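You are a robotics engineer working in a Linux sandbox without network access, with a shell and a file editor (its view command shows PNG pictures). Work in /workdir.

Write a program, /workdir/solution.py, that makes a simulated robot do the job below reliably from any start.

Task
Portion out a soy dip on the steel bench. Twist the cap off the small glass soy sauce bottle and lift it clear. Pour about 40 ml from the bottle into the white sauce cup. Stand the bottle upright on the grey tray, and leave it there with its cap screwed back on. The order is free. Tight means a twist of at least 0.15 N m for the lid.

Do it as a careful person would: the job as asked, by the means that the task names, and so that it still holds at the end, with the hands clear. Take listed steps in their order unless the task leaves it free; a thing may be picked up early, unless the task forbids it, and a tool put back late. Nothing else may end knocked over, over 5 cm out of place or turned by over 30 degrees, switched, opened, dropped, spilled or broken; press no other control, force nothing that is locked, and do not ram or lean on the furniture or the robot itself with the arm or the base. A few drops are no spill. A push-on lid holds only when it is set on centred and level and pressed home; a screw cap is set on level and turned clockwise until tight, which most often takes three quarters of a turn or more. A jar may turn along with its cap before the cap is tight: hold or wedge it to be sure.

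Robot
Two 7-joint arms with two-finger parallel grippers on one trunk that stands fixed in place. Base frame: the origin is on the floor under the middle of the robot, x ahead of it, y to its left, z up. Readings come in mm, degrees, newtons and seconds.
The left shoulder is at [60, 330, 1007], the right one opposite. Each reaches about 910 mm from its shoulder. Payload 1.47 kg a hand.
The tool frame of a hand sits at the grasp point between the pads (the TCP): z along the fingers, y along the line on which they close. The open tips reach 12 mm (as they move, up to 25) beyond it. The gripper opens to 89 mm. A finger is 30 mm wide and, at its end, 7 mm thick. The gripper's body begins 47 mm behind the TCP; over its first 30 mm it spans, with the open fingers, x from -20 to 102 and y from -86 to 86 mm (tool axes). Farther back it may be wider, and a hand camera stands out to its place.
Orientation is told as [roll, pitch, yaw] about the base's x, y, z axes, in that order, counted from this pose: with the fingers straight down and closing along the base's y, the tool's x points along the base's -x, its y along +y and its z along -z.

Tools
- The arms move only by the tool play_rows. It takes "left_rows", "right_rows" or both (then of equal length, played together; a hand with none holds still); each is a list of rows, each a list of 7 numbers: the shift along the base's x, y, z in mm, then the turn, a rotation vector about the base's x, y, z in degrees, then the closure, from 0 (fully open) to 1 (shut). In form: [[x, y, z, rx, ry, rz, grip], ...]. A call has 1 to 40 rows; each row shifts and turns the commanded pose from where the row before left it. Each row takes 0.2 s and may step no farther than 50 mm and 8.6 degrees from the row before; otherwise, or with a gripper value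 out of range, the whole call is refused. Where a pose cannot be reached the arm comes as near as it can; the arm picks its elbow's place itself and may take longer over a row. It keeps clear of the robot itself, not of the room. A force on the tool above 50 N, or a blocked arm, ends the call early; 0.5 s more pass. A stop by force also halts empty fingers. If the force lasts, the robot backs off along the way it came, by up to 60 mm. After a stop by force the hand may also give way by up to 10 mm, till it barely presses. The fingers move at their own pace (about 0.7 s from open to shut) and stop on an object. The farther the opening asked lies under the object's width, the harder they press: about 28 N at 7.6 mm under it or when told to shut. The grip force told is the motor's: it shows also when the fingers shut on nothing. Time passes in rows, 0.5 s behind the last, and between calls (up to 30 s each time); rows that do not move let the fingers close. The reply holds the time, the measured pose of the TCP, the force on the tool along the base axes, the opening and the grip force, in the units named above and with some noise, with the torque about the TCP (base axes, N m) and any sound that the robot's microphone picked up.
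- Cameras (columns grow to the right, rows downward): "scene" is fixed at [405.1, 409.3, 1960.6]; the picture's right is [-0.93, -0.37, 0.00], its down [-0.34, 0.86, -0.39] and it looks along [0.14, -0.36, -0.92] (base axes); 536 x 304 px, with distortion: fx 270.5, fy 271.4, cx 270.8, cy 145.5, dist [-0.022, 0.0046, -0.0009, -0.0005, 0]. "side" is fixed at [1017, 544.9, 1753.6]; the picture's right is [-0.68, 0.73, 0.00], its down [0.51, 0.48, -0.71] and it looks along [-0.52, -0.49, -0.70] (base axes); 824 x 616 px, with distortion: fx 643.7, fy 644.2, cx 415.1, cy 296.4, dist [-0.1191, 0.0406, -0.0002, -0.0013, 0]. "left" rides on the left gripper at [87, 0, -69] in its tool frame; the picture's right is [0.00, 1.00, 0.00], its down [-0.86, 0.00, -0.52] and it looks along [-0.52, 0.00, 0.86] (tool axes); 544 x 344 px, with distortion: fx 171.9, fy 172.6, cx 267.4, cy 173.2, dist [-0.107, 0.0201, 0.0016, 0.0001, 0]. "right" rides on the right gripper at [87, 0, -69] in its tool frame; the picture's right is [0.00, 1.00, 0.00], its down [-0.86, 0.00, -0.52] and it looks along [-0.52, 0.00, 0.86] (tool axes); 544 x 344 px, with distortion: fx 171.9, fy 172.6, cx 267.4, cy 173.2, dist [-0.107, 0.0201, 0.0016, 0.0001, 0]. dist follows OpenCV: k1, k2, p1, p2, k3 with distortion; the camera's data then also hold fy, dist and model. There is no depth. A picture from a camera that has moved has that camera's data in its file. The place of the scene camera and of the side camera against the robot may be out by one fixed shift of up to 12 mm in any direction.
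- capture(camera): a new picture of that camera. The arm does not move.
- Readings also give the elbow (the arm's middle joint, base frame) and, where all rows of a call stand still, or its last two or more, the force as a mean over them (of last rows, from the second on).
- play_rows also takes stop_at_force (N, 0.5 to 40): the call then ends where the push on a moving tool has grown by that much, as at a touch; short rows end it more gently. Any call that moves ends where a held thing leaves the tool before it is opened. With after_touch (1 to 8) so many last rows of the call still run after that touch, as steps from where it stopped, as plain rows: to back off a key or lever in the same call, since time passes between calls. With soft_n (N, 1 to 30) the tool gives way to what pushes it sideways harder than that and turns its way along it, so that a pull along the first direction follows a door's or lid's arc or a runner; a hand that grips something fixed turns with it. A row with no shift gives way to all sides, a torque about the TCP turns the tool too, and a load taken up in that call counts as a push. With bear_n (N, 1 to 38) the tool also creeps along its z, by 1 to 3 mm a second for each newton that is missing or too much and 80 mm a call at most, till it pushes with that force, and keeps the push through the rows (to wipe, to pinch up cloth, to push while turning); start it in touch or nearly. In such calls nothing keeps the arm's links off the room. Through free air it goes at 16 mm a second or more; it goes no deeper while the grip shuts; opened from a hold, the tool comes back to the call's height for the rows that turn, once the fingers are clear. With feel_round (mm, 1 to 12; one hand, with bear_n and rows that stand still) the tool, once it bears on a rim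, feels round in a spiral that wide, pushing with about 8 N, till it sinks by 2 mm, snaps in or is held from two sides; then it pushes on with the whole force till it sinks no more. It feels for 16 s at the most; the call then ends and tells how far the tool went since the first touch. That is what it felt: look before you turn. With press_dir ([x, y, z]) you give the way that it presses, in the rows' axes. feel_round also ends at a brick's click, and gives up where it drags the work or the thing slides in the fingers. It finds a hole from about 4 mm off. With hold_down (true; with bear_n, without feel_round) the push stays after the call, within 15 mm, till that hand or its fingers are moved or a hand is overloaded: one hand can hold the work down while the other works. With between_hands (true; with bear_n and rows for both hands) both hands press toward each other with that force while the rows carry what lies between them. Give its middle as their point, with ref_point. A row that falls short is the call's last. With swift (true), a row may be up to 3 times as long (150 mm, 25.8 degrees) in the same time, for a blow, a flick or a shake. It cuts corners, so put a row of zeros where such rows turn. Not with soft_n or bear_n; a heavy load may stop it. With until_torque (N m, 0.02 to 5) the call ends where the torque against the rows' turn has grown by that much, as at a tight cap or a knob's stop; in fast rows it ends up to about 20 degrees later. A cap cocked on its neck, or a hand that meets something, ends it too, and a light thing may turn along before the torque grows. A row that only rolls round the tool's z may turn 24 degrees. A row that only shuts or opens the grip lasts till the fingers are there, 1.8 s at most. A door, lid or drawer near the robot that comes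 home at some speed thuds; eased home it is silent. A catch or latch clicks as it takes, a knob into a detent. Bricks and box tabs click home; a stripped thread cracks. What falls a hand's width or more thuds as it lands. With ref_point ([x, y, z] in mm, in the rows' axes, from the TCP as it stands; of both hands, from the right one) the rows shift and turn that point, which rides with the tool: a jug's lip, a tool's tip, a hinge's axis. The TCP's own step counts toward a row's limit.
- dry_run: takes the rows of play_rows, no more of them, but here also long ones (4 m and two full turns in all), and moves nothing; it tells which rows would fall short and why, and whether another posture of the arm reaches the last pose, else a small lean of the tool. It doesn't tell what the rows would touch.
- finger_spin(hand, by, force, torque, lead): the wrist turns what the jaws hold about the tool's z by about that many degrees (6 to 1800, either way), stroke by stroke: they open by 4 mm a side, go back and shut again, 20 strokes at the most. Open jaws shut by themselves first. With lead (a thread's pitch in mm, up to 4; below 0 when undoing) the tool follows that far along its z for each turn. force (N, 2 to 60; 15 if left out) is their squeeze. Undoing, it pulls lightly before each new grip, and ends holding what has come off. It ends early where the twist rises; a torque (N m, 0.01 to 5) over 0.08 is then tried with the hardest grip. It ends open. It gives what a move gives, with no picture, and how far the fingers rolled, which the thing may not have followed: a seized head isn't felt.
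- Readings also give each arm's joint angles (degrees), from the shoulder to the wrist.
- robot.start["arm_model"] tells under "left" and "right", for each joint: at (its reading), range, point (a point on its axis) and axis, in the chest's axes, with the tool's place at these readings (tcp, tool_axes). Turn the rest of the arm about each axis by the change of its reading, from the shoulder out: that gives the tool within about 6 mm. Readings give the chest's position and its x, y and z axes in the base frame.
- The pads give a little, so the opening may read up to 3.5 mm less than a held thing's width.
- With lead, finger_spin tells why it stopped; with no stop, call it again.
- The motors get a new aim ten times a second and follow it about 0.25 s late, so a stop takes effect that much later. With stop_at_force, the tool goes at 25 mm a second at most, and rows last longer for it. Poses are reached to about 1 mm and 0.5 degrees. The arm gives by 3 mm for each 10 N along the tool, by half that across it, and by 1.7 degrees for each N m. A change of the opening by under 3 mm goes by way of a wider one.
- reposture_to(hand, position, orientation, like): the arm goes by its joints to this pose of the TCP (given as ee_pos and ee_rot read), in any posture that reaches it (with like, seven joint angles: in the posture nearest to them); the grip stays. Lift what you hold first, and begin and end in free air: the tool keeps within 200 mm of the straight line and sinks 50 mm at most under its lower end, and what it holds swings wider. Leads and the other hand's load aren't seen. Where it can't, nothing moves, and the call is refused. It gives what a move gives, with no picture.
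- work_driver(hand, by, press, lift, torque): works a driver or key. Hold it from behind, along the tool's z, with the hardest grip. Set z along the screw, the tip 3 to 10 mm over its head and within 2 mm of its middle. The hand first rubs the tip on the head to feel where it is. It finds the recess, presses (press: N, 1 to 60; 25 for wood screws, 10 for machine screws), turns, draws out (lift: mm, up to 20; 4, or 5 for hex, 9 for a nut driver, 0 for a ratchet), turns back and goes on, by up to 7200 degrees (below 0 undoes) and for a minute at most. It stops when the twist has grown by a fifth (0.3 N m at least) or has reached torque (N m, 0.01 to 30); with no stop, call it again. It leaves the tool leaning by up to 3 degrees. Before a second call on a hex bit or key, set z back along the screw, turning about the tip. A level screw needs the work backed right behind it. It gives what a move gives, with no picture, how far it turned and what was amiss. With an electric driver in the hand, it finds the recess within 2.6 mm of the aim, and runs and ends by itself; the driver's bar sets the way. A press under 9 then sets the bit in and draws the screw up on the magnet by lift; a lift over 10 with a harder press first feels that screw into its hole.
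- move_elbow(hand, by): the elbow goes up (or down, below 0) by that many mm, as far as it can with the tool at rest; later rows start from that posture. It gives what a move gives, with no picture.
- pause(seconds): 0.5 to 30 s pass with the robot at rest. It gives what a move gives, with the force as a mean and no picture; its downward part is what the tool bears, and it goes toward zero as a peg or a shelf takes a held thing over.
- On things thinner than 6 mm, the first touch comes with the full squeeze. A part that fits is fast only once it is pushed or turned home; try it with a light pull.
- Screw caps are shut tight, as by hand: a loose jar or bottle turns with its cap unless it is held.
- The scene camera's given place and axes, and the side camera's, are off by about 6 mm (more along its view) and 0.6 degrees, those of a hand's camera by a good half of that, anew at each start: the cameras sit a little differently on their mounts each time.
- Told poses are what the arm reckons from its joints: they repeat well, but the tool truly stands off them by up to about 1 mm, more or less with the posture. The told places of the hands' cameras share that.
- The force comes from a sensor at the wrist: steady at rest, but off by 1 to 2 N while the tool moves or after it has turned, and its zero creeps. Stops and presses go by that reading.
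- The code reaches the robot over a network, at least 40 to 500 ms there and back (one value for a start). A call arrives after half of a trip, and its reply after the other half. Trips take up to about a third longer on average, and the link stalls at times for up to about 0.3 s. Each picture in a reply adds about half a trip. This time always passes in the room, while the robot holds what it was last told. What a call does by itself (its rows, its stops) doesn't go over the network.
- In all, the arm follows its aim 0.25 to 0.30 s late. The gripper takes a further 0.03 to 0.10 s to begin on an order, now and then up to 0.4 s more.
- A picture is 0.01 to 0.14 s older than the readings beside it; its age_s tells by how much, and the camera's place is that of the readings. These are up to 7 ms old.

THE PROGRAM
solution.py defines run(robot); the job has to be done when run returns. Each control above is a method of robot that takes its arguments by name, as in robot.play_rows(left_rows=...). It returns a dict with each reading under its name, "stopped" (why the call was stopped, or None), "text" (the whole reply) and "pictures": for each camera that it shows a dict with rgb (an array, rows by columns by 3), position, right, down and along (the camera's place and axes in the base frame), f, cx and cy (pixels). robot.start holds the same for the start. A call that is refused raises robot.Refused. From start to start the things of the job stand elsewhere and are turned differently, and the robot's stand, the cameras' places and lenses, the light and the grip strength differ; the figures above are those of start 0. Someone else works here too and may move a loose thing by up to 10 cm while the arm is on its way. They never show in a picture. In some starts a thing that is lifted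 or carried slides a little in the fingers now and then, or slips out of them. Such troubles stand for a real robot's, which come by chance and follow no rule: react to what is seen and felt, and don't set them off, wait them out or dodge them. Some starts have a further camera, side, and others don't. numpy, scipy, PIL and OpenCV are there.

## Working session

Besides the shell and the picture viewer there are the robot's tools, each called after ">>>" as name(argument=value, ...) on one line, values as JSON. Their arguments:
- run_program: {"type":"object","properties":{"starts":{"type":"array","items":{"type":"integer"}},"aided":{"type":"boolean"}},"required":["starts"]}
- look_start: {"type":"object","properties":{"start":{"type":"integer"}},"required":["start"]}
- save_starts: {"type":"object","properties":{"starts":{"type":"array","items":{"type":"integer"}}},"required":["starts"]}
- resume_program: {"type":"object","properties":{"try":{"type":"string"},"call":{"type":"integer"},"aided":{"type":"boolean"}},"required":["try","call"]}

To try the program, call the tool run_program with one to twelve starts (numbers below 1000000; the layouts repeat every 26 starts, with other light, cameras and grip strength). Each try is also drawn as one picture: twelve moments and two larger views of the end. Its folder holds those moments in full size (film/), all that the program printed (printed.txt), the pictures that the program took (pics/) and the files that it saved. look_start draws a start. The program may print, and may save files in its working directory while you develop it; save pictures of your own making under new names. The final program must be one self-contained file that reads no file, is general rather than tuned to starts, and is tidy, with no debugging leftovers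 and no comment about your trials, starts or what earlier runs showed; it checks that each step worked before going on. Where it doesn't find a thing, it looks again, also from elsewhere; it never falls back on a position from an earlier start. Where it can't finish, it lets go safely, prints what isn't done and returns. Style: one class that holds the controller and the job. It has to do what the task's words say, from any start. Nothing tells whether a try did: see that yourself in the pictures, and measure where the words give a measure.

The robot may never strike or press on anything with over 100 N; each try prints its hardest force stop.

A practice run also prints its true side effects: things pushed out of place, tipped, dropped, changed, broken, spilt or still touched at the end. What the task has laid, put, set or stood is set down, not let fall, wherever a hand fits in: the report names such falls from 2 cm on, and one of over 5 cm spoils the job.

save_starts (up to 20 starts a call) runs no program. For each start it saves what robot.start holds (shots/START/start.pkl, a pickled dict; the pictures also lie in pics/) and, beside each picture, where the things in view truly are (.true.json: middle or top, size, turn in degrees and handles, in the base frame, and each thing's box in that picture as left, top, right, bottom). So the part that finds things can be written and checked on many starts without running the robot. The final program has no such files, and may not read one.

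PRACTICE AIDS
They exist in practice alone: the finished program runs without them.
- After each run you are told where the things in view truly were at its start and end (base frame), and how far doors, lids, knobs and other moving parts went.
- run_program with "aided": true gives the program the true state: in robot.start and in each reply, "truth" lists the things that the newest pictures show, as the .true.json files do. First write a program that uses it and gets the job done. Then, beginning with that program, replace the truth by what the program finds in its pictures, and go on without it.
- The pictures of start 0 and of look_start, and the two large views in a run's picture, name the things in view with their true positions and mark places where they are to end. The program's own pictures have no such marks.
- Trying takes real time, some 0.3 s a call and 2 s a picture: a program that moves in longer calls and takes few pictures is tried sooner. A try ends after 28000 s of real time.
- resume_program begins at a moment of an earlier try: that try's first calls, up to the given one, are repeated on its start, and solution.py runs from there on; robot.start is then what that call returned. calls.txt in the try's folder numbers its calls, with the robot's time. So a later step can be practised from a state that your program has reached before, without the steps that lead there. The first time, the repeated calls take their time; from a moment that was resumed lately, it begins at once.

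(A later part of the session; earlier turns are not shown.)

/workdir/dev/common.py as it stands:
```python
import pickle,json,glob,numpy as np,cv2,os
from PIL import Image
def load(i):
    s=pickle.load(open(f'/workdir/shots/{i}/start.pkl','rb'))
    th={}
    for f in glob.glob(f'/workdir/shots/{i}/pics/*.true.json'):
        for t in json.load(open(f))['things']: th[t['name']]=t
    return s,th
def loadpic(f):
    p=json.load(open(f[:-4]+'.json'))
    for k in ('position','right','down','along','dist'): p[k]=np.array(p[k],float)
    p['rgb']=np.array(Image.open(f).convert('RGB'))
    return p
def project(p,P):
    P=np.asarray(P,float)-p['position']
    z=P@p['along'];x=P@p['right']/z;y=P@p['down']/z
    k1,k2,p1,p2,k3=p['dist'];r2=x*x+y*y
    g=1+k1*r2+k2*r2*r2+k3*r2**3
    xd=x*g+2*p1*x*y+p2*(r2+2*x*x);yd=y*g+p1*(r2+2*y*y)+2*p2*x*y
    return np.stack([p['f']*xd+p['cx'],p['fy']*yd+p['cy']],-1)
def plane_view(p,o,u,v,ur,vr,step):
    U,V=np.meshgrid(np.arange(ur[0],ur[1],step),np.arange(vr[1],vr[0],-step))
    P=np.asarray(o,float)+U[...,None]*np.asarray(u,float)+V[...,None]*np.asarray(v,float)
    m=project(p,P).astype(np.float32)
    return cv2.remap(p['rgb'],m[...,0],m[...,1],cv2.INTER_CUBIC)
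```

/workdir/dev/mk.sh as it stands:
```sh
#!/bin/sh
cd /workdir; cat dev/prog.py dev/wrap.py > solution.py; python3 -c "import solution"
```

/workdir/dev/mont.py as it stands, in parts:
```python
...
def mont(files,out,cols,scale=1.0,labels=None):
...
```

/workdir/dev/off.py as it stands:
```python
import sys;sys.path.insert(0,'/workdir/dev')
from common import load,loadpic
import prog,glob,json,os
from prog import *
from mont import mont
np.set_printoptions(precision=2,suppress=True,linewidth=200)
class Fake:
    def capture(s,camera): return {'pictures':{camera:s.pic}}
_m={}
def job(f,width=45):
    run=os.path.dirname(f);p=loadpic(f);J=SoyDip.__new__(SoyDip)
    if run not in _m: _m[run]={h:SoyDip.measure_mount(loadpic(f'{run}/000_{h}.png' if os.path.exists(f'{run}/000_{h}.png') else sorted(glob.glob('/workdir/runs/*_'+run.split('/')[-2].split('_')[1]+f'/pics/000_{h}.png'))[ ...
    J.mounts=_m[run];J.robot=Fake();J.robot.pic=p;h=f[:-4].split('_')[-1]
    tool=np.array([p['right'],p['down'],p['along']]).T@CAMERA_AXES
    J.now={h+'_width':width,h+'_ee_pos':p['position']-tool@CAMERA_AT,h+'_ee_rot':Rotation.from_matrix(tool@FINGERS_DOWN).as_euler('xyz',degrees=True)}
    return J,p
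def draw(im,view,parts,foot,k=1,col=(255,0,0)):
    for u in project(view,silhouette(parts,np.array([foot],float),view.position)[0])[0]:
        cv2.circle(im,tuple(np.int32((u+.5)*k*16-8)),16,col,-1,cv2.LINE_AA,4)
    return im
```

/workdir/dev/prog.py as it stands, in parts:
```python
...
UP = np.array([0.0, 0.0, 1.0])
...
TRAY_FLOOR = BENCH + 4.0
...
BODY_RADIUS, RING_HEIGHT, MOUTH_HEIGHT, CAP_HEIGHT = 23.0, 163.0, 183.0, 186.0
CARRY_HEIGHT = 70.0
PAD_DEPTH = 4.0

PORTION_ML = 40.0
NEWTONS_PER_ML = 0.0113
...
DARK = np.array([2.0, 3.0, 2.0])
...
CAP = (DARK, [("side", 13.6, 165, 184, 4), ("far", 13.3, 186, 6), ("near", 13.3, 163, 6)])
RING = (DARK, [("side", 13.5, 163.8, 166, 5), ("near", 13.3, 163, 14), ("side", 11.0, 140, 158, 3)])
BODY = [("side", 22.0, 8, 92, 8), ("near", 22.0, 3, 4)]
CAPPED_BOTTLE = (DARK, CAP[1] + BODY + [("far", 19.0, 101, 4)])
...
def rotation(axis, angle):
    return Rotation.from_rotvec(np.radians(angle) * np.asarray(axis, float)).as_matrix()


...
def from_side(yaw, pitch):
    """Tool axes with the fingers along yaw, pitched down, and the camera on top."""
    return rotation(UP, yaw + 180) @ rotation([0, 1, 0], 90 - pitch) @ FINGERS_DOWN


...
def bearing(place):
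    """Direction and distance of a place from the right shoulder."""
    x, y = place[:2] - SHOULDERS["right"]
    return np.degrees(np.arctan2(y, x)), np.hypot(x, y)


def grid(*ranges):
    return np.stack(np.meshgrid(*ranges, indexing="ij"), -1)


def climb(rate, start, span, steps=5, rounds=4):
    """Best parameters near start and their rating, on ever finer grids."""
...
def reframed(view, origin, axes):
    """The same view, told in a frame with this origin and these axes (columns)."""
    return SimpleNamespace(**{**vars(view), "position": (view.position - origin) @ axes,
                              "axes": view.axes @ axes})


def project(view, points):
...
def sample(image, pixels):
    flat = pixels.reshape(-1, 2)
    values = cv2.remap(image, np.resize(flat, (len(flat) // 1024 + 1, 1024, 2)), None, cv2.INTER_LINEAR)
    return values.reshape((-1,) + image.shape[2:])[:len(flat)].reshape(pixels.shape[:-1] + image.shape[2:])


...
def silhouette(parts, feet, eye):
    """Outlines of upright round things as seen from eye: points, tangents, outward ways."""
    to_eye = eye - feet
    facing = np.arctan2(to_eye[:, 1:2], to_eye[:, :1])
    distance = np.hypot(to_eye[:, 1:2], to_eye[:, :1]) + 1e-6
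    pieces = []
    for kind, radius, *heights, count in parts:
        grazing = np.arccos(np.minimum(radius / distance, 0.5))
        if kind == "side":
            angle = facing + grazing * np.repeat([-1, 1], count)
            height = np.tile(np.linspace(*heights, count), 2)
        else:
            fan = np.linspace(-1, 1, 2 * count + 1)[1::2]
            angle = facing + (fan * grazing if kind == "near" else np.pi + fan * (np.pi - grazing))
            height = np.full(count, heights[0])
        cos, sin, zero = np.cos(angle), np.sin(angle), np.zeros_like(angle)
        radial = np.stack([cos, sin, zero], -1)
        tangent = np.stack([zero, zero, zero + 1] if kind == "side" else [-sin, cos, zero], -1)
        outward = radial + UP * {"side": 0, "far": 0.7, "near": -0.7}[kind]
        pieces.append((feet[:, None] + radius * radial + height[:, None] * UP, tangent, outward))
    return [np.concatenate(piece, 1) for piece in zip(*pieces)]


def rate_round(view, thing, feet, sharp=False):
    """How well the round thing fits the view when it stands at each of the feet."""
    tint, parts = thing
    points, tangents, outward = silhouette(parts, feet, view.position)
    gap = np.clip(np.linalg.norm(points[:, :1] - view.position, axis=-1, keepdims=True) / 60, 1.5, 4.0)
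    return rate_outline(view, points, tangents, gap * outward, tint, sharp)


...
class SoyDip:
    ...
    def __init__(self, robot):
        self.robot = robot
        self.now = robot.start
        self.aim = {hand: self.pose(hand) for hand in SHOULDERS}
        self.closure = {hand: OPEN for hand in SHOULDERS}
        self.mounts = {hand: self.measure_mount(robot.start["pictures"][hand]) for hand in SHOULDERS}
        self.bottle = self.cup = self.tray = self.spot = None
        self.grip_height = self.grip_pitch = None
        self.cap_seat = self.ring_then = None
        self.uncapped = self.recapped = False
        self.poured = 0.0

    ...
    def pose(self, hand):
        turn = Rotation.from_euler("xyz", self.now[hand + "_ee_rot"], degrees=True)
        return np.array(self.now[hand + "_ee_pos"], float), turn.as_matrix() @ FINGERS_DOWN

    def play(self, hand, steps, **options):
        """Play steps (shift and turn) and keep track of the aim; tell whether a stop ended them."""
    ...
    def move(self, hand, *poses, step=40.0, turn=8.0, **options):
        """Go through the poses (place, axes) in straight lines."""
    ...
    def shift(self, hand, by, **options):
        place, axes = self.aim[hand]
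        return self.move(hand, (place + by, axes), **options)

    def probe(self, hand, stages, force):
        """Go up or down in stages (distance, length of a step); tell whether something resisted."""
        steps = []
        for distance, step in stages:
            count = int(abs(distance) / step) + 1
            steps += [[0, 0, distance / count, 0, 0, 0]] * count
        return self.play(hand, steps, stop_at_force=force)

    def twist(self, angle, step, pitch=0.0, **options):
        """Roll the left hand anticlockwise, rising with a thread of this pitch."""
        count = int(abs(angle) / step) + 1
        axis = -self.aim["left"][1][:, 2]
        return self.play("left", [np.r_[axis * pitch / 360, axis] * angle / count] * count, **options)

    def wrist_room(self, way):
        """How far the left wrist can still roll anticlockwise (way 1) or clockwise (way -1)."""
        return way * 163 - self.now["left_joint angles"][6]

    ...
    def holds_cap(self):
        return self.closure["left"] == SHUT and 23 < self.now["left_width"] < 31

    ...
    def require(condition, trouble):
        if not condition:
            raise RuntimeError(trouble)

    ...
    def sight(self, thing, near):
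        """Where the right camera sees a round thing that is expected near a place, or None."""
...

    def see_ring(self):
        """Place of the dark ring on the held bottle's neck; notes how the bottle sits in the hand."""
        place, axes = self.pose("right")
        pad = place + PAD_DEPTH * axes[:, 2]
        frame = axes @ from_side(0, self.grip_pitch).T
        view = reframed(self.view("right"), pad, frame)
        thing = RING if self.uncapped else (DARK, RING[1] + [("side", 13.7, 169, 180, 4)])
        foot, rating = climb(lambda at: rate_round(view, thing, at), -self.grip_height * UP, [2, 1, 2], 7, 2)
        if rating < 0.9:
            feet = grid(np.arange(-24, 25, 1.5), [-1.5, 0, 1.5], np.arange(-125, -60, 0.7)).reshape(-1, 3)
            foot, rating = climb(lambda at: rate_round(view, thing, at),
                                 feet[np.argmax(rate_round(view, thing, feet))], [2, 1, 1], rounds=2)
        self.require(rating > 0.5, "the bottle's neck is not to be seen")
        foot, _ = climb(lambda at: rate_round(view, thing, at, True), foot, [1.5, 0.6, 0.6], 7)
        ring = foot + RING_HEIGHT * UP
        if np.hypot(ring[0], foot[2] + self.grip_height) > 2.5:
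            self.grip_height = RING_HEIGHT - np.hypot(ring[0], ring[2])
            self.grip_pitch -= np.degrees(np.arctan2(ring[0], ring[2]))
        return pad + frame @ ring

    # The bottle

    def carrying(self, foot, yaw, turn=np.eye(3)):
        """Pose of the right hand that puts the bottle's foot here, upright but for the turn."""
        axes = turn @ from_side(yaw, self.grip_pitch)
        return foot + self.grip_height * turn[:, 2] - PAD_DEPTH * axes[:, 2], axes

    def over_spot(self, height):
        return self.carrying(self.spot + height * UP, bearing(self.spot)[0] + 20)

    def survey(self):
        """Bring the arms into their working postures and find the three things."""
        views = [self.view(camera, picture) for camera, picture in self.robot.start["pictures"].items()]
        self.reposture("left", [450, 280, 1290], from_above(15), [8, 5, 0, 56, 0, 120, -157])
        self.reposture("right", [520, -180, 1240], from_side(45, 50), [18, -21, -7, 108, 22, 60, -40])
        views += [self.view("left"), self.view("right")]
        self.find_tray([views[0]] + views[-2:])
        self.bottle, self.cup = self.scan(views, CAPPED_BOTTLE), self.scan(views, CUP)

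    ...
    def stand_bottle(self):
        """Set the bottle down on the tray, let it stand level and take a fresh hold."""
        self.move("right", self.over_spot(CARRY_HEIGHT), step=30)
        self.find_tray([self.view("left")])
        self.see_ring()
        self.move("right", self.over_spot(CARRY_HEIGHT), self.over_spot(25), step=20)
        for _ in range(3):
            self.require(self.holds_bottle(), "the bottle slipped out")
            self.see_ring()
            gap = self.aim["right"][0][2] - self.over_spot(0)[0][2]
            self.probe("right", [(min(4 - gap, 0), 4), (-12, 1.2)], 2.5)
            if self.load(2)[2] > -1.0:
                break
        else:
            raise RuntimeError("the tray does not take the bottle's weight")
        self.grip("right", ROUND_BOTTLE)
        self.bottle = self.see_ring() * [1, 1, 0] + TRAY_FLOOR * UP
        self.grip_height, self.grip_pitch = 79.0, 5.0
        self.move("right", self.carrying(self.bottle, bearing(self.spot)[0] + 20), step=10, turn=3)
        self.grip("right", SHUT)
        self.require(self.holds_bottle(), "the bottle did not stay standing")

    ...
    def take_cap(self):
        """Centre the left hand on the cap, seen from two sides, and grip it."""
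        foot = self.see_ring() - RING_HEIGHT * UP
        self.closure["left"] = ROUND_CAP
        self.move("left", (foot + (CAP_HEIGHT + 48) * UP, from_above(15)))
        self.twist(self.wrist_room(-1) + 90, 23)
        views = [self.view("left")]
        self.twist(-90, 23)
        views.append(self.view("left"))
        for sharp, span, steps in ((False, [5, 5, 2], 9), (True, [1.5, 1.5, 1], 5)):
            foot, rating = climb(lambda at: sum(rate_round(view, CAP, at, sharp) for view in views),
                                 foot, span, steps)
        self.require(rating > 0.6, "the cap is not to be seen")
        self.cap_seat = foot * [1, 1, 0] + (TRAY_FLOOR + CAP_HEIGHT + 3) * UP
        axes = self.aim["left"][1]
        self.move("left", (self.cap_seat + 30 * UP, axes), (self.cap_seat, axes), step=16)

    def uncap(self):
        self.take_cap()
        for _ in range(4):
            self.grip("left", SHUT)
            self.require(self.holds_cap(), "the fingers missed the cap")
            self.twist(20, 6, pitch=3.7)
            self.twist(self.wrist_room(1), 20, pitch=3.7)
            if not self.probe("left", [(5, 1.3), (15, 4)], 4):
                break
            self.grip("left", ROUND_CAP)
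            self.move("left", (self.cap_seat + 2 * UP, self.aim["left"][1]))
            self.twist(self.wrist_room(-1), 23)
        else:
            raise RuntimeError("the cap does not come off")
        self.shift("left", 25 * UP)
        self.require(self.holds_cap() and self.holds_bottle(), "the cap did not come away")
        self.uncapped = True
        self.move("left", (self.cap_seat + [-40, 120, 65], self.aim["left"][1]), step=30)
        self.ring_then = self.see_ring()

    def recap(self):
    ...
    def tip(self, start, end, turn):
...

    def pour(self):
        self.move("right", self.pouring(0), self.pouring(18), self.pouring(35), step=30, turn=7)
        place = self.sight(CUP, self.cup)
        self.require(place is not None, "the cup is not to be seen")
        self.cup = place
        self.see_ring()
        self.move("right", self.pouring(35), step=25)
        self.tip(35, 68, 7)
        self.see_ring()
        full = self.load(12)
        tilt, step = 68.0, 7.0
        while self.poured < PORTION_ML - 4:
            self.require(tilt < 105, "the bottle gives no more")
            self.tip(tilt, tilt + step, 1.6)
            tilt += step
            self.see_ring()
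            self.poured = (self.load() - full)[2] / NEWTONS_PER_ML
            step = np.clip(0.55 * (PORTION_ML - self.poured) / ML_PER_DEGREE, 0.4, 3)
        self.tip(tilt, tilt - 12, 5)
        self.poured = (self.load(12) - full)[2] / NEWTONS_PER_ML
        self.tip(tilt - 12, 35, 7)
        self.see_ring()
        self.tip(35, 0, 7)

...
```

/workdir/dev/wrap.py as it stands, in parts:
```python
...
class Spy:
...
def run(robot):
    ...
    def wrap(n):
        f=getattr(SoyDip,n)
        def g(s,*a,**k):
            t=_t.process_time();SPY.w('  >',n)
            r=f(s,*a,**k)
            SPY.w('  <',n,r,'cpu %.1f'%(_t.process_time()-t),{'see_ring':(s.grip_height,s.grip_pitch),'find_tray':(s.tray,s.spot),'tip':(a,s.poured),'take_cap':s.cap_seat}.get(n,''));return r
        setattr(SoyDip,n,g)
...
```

View /workdir/v/m2.png

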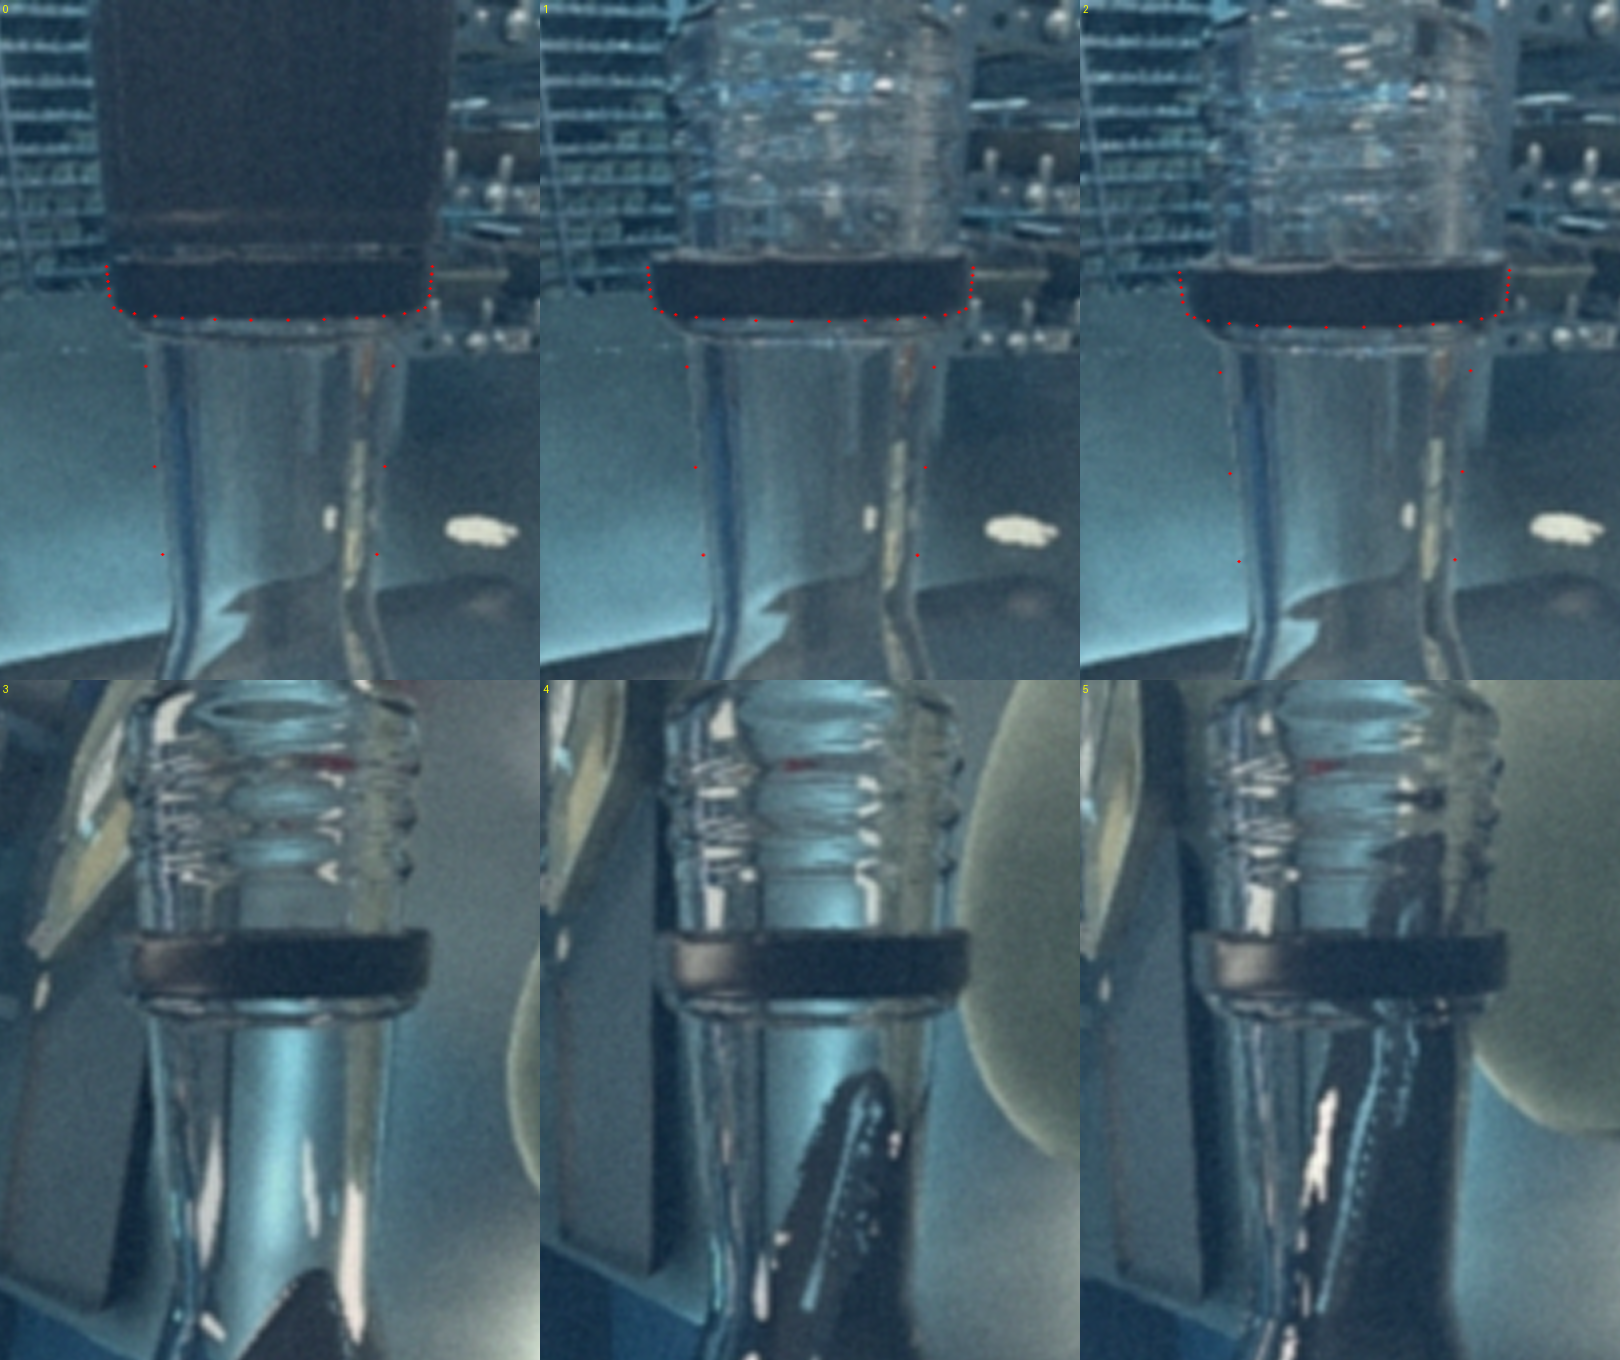

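```bash
cd /workdir && grep -a "^#86" runs/009_start0/log.txt | cut -c230-
python3 - <<'E'
s=open('dev/prog.py').read()
def rep(a,b):
    global s
    assert s.count(a)==1,(s.count(a),a)
    s=s.replace(a,b)
def repfn(name,new):
    global s
    i=s.index('    def '+name+'(');import re
    m=re.search(r'\n\n    (def|#|@)|\n\n\ndef ',s[i:]);s=s[:i]+new.strip('\n')+s[i+m.start():]
rep('''RING = (DARK, [("side", 13.5, 163.8, 166, 5), ("near", 13.3, 163, 14), ("side", 11.0, 140, 158, 3)])''',
'''RING = [("side", 13.5, 163.8, 166, 5), ("near", 13.3, 163, 12)]
CAPPED_NECK = (DARK, RING + [("side", 13.8, 169, 180, 5)])
OPEN_NECK = (DARK, RING + [("brow", 13.3, 166.7, 12)])''')
rep('''(fan * grazing if kind == "near" else np.pi + fan * (np.pi - grazing))''','''(np.pi + fan * (np.pi - grazing) if kind == "far" else fan * grazing)''')
rep('''{"side": 0, "far": 0.7, "near": -0.7}''','''{"side": 0, "far": 0.7, "brow": 0.7, "near": -0.7}''')
repfn('see_ring','''
    def see_ring(self):
        """Place of the dark ring on the bottle's neck; notes how the bottle now sits in the hand."""
        place, axes = self.pose("right")
        pad = place + PAD_DEPTH * axes[:, 2]
        frame = axes @ from_side(0, self.grip_pitch).T
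        view = reframed(self.view("right"), pad, frame)
        feet = grid(np.arange(-30, 31, 1.0), [0], np.arange(-128, -62, 0.4)).reshape(-1, 3)
        ratings = rate_round(view, OPEN_NECK if self.uncapped else CAPPED_NECK, feet, True)
        best = np.argmax(ratings - 0.004 * np.abs(feet[:, 0]))
        self.require(ratings[best] > 0.6, "the bottle's neck is not to be seen")
        ahead, _, above = feet[best] + RING_HEIGHT * UP
        self.seen = (ahead, RING_HEIGHT - above, ratings[best])
        if abs(ahead) < 5:
            ahead = 0.0
        self.grip_height = RING_HEIGHT - np.hypot(ahead, above)
        self.grip_pitch -= np.degrees(np.arctan2(ahead, above))
        return pad + frame @ [ahead, 0, above]

    def see_seat(self, guess):
        """Where the left hand has to put the cap, by how the neck has shifted in its picture."""
        self.move("left", (guess + HOVER * UP, self.cap_axes), step=25)
        self.play("left", [np.zeros(6)])
        then, now = self.neck_view, self.view("left")
        patch = grid(np.arange(-15, 15.1, 1.0), np.arange(150, 185, 1.2)).reshape(-1, 2)
        points = self.cap_seat * [1, 1, 0] + patch[:, :1] * then.axes[0] + (TRAY_FLOOR + patch[:, 1:]) * UP
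        ways = rotation(UP, self.spot_yaw()).T[:2]

        def pattern(view, at):
            shades = sample(view.image, project(view, at)).mean(-1)
            return (shades - shades.mean(-1, keepdims=True)) / (shades.std(-1, keepdims=True) + 1e-6)

        wanted = pattern(then, points)
        points = points + guess - self.cap_seat
        offset, likeness = climb(lambda by: (pattern(now, points + (by @ ways)[:, None]) * wanted).mean(1),
                                 [0, 0], [10, 1], 21, 3)
        return guess + offset @ ways if likeness > 0.5 else guess
''')
rep('''PAD_DEPTH = 4.0
''','''PAD_DEPTH = 4.0
HOVER = 42.0
''')
repfn('over_spot','''
    def spot_yaw(self):
        return bearing(self.spot)[0] + 20

    def over_spot(self, height):
        return self.carrying(self.spot + height * UP, self.spot_yaw())
''')
rep('self.carrying(self.bottle, bearing(self.spot)[0] + 20)','self.carrying(self.bottle, self.spot_yaw())')
rep('((False, [5, 5, 2], 9),','((False, [8, 8, 1], 13),')
rep('(TRAY_FLOOR + CAP_HEIGHT + 3)','(TRAY_FLOOR + CAP_HEIGHT + 8.5)')
rep('''        self.shift("left", 25 * UP)
''','''        self.cap_axes = self.aim["left"][1]
        self.move("left", (self.cap_seat + HOVER * UP, self.cap_axes), step=8)
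''')
rep('''        self.move("left", (self.cap_seat + [-40, 120, 65], self.aim["left"][1]), step=30)
        self.ring_then = self.see_ring()
''','''        self.neck_view, self.bottle_then = self.view("left"), self.bottle
        self.move("left", (self.cap_seat + [-40, 120, 60], self.cap_axes), step=30)
''')
rep('self.cap_seat = self.ring_then = None','self.cap_seat = self.cap_axes = self.neck_view = self.bottle_then = None')
repfn('recap','''
    def set_cap_on(self, seat):
        """Lower the cap over the neck, feeling round if it lands on the rim; tell whether it is on."""
        self.move("left", (seat + 28 * UP, self.cap_axes), step=10)
        self.probe("left", [(-10, 3.5), (-22, 1.6)], 3)
        if self.pose("left")[0][2] > seat[2] + 8:
            self.play("left", [np.zeros(6)] * 2, bear_n=6, feel_round=5)
            if self.pose("left")[0][2] > seat[2] + 8:
                self.shift("left", 20 * UP)
                return False
            self.shift("left", (seat - self.aim["left"][0]) * [0.5, 0.5, 0], step=1)
        return True

    def recap(self):
        seat = self.cap_seat + self.bottle - self.bottle_then
        for _ in range(3):
            seat = self.see_seat(seat)
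            self.require(self.holds_cap(), "the cap slipped out")
            if self.set_cap_on(seat):
                break
        else:
            raise RuntimeError("the cap does not go over the neck")
        self.twist(-225, 16, pitch=3.7, until_torque=0.2)
        self.twist(self.wrist_room(-1), 6, pitch=3.0, until_torque=0.18)
        for _ in range(6):
            self.twist(-5, 6)
            if self.now["left_wrist_torque"][2] > 0.3:
                break
        self.require(self.now["left_wrist_torque"][2] > 0.17, "the cap is not tight")
        self.recapped, self.uncapped = True, False
''')
rep('''            tilt += step
            self.see_ring()
''','''            tilt += step
''')
rep('''        self.tip(35, 68, 7)
        self.see_ring()
''','''        self.tip(35, 68, 7)
''')
open('dev/prog.py','w').write(s)
w=open('dev/wrap.py').read()
w=w.replace("'see_ring':(s.grip_height,s.grip_pitch)","'see_ring':np.array([s.grip_height or 0,s.grip_pitch or 0,*getattr(s,'seen',())])").replace("'tip':(a,s.poured)","'tip':np.array([x for x in a if np.isscalar(x) and not isinstance(x,str)]+[s.poured])").replace(";SPY.w('  >',n)","").replace("l[:110]","l.replace('stopped in row','STOP').replace('the force on the tool changed by as much as was asked','FORCE').split('; the commanded')[0][:150]")
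open('dev/wrap.py','w').write(w)
E
cat > dev/ed.py <<'E'
import re
P='/workdir/dev/prog.py'
def rep(a,b,n=1):
    s=open(P).read();assert s.count(a)==n,(s.count(a),a);open(P,'w').write(s.replace(a,b))
def repfn(name,new):
    s=open(P).read();i=s.index('    def '+name+'(')
    m=re.search(r'\n\n    (def|#|@)|\n\n\ndef ',s[i:]);open(P,'w').write(s[:i]+new.strip('\n')+s[i+m.start():])
E
python3 - <<'E'
import sys;sys.path.insert(0,'dev')
from off import *
import time
for f in sorted(glob.glob('runs/009_start0/pics/*_right.png'))[5:]:
    i=int(f.split('/')[-1][:3]);J,p=job(f);J.uncapped=i>40;J.grip_height=79;J.grip_pitch=5 if i>28 else 10
    t=time.time();print(i,J.see_ring(),np.array(J.seen),round(time.time()-t,2))
ims=[]
for i in (7,10,12):
    J,p=job(f'runs/009_start0/pics/{i:03d}_right.png',89);v=J.view('right');k=3
    print(J.sight(CAPPED_BOTTLE,np.array([577,53,940.])))
    im=cv2.resize(p['rgb'],None,fx=k,fy=k,interpolation=cv2.INTER_CUBIC)
    draw(im,v,CAPPED_BOTTLE[1],[577,53,940],k)
    ims.append(im[0:300*k,200*k:335*k])
mont(ims,'v/m2.png',3)
E
dev/mk.sh
```

```text
'the left tool went since the first touch: [-5.9, 1.7, -4.5]']
17 [ 577.82   56.7  1171.89] [-2.   84.4   1.26] 0.18
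20 [ 610.15  299.58 1175.33] [-2.   84.4   1.26] 0.16
22 [ 611.32  300.54 1132.6 ] [-2.   84.4   1.21] 0.15
27 [ 609.56  296.   1106.38] [-5.  84.4  1.1] 0.16
30 [ 609.19  297.18 1106.47] [ 2.   78.4   1.14] 0.14
46 [ 609.1   297.17 1106.95] [ 0.   78.    1.26] 0.15
49 [ 609.2   297.97 1176.92] [ 2.   78.4   1.25] 0.16
52 [ 597.41 -204.48 1156.62] [ 3.   78.4   1.04] 0.15
53 [ 597.31 -204.38 1156.64] [ 3.   78.4   1.03] 0.14
56 [ 606.44 -212.14 1053.83] [ 0.   78.    0.93] 0.11
60 [ 608.72 -210.6  1034.46] [-2.   78.    0.85] 0.1
63 [ 608.73 -210.59 1027.08] [ 0.   77.6   0.88] 0.09
67 [ 604.77 -215.16 1022.67] [ 0.   78.    0.92] 0.08
70 [ 606.03 -215.47 1020.35] [-2.   77.6   0.81] 0.1
74 [ 607.8  -208.94 1018.07] [-2.   77.6   0.76] 0.17
77 [ 607.89 -209.02 1018.74] [-1.   78.    0.88] 0.15
84 [ 603.84 -208.55 1156.5 ] [ 2.   78.4   1.04] 0.16
89 [ 608.54  300.95 1174.69] [ 1.   79.2   1.27] 0.16
91 [ 609.23  300.95 1133.03] [ 0.   79.2   1.31] 0.16
96 [ 609.53  300.76 1106.47] [-2.   79.2   1.47] 0.13
99 [ 611.05  304.25 1105.9 ] [ 6.   79.2   1.15] 0.15
[577.24  53.24 940.  ]
[576.98  52.53 940.  ]
[577.3   56.95 940.  ]
```

View /workdir/v/m2.png

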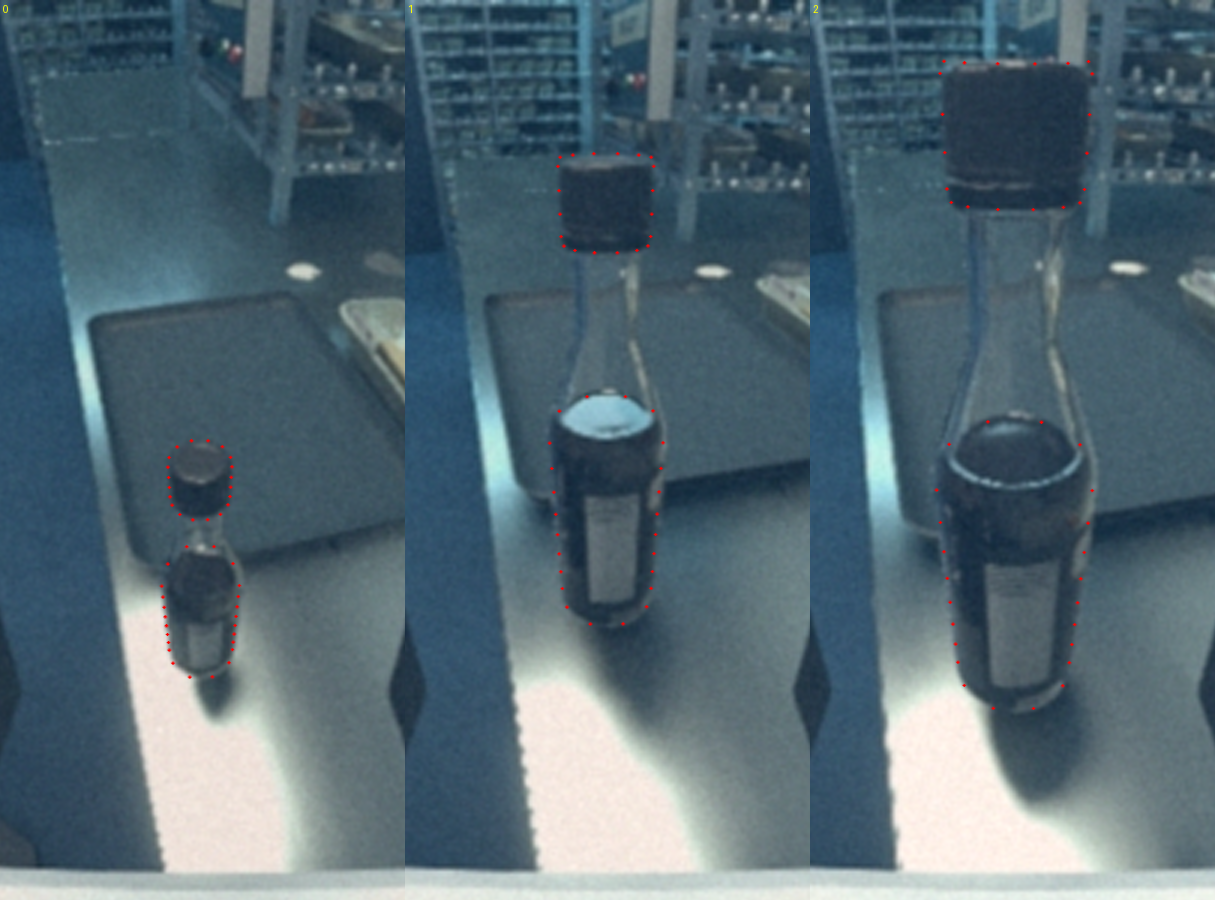

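```bash
cd /workdir && cat dev/mk.sh && cat dev/wrap.py && wc dev/prog.py
```

```text
#!/bin/sh
cd /workdir; cat dev/prog.py dev/wrap.py > solution.py; python3 -c "import solution"


# ---- dev wrapper
import time as _t, traceback as _tb
np.set_printoptions(precision=1,suppress=True,linewidth=200)
class Spy:
    def __init__(s,r):
        s.r=r;s.start=r.start;s.Refused=r.Refused;s.th={};s.log=open('log.txt','w');s.n=0;s.note(r.start);s.last=r.start
    def note(s,r):
        for t in r.get('truth') or []:
            if isinstance(t,dict): s.th[t['name']]=t
    def w(s,*a): print(*a,file=s.log,flush=True)
    def tr(s):
        return ' '.join(f"{n[:3]}{t['centre']}y{t['yaw']:.0f}t{t['tilt']}" for n,t in s.th.items() if n in('soy sauce bottle','lid','sauce cup')).replace('.0','')
    def __getattr__(s,name):
        f=getattr(s.r,name)
        def g(**k):
            r=f(**k);s.note(r);s.n+=1
            if name=='capture': s.w(f'#{s.n} cap',k['camera']);return r
            s.last=r;h=k.get('hand') or ('left' if 'left_rows' in k else 'right')
            ex=[l.replace('stopped in row','STOP').replace('the force on the tool changed by as much as was asked','FORCE').split('; the commanded')[0][:150] for l in r['text'].split('\n') if not l.startswith(('left_','right_','chest','time_s','right joints','left joints'))]
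            o={a:b for a,b in k.items() if not isinstance(b,list)}
            s.w(f'#{s.n}',r['time_s'],h[0],name[:4],len(k.get(h+'_rows',[])),o or '',r[h+'_ee_pos'],'q',np.int32(r[h+'_joint angles']),'F',r.get(h+'_mean force',r[h+'_ft_force']),'Tz',r[h+'_wrist_torque'][2],'w',r['left_width'],r['right_width'],r[h+'_finger_force'],s.tr(),ex or '')
            return r
        return g
_climb=climb
def climb(*a,**k):
    b,r=_climb(*a,**k);SPY.w('      climb',b,'%.2f'%r);return b,r
def run(robot):
    global SPY
    SPY=Spy(robot)
    def wrap(n):
        f=getattr(SoyDip,n)
        def g(s,*a,**k):
            t=_t.process_time()
            r=f(s,*a,**k)
            SPY.w('  <',n,r,'cpu %.1f'%(_t.process_time()-t),{'see_ring':np.array([s.grip_height or 0,s.grip_pitch or 0,*getattr(s,'seen',())]),'find_tray':(s.tray,s.spot),'tip':np.array([x for x in a if np.isscalar(x) and not isinstance(x,str)]+[s.poured]),'take_cap':s.cap_seat}.get(n,''));return r
        setattr(SoyDip,n,g)
    for n in 'scan sight find_tray see_ring take_bottle stand_bottle take_cap uncap recap tip pour withdraw recover fetch_cap'.split():
        if hasattr(SoyDip,n): wrap(n)
    try: SoyDip(SPY).run()
    except Exception: print(_tb.format_exc()[-600:])
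  654  3738 31310 dev/prog.py
```

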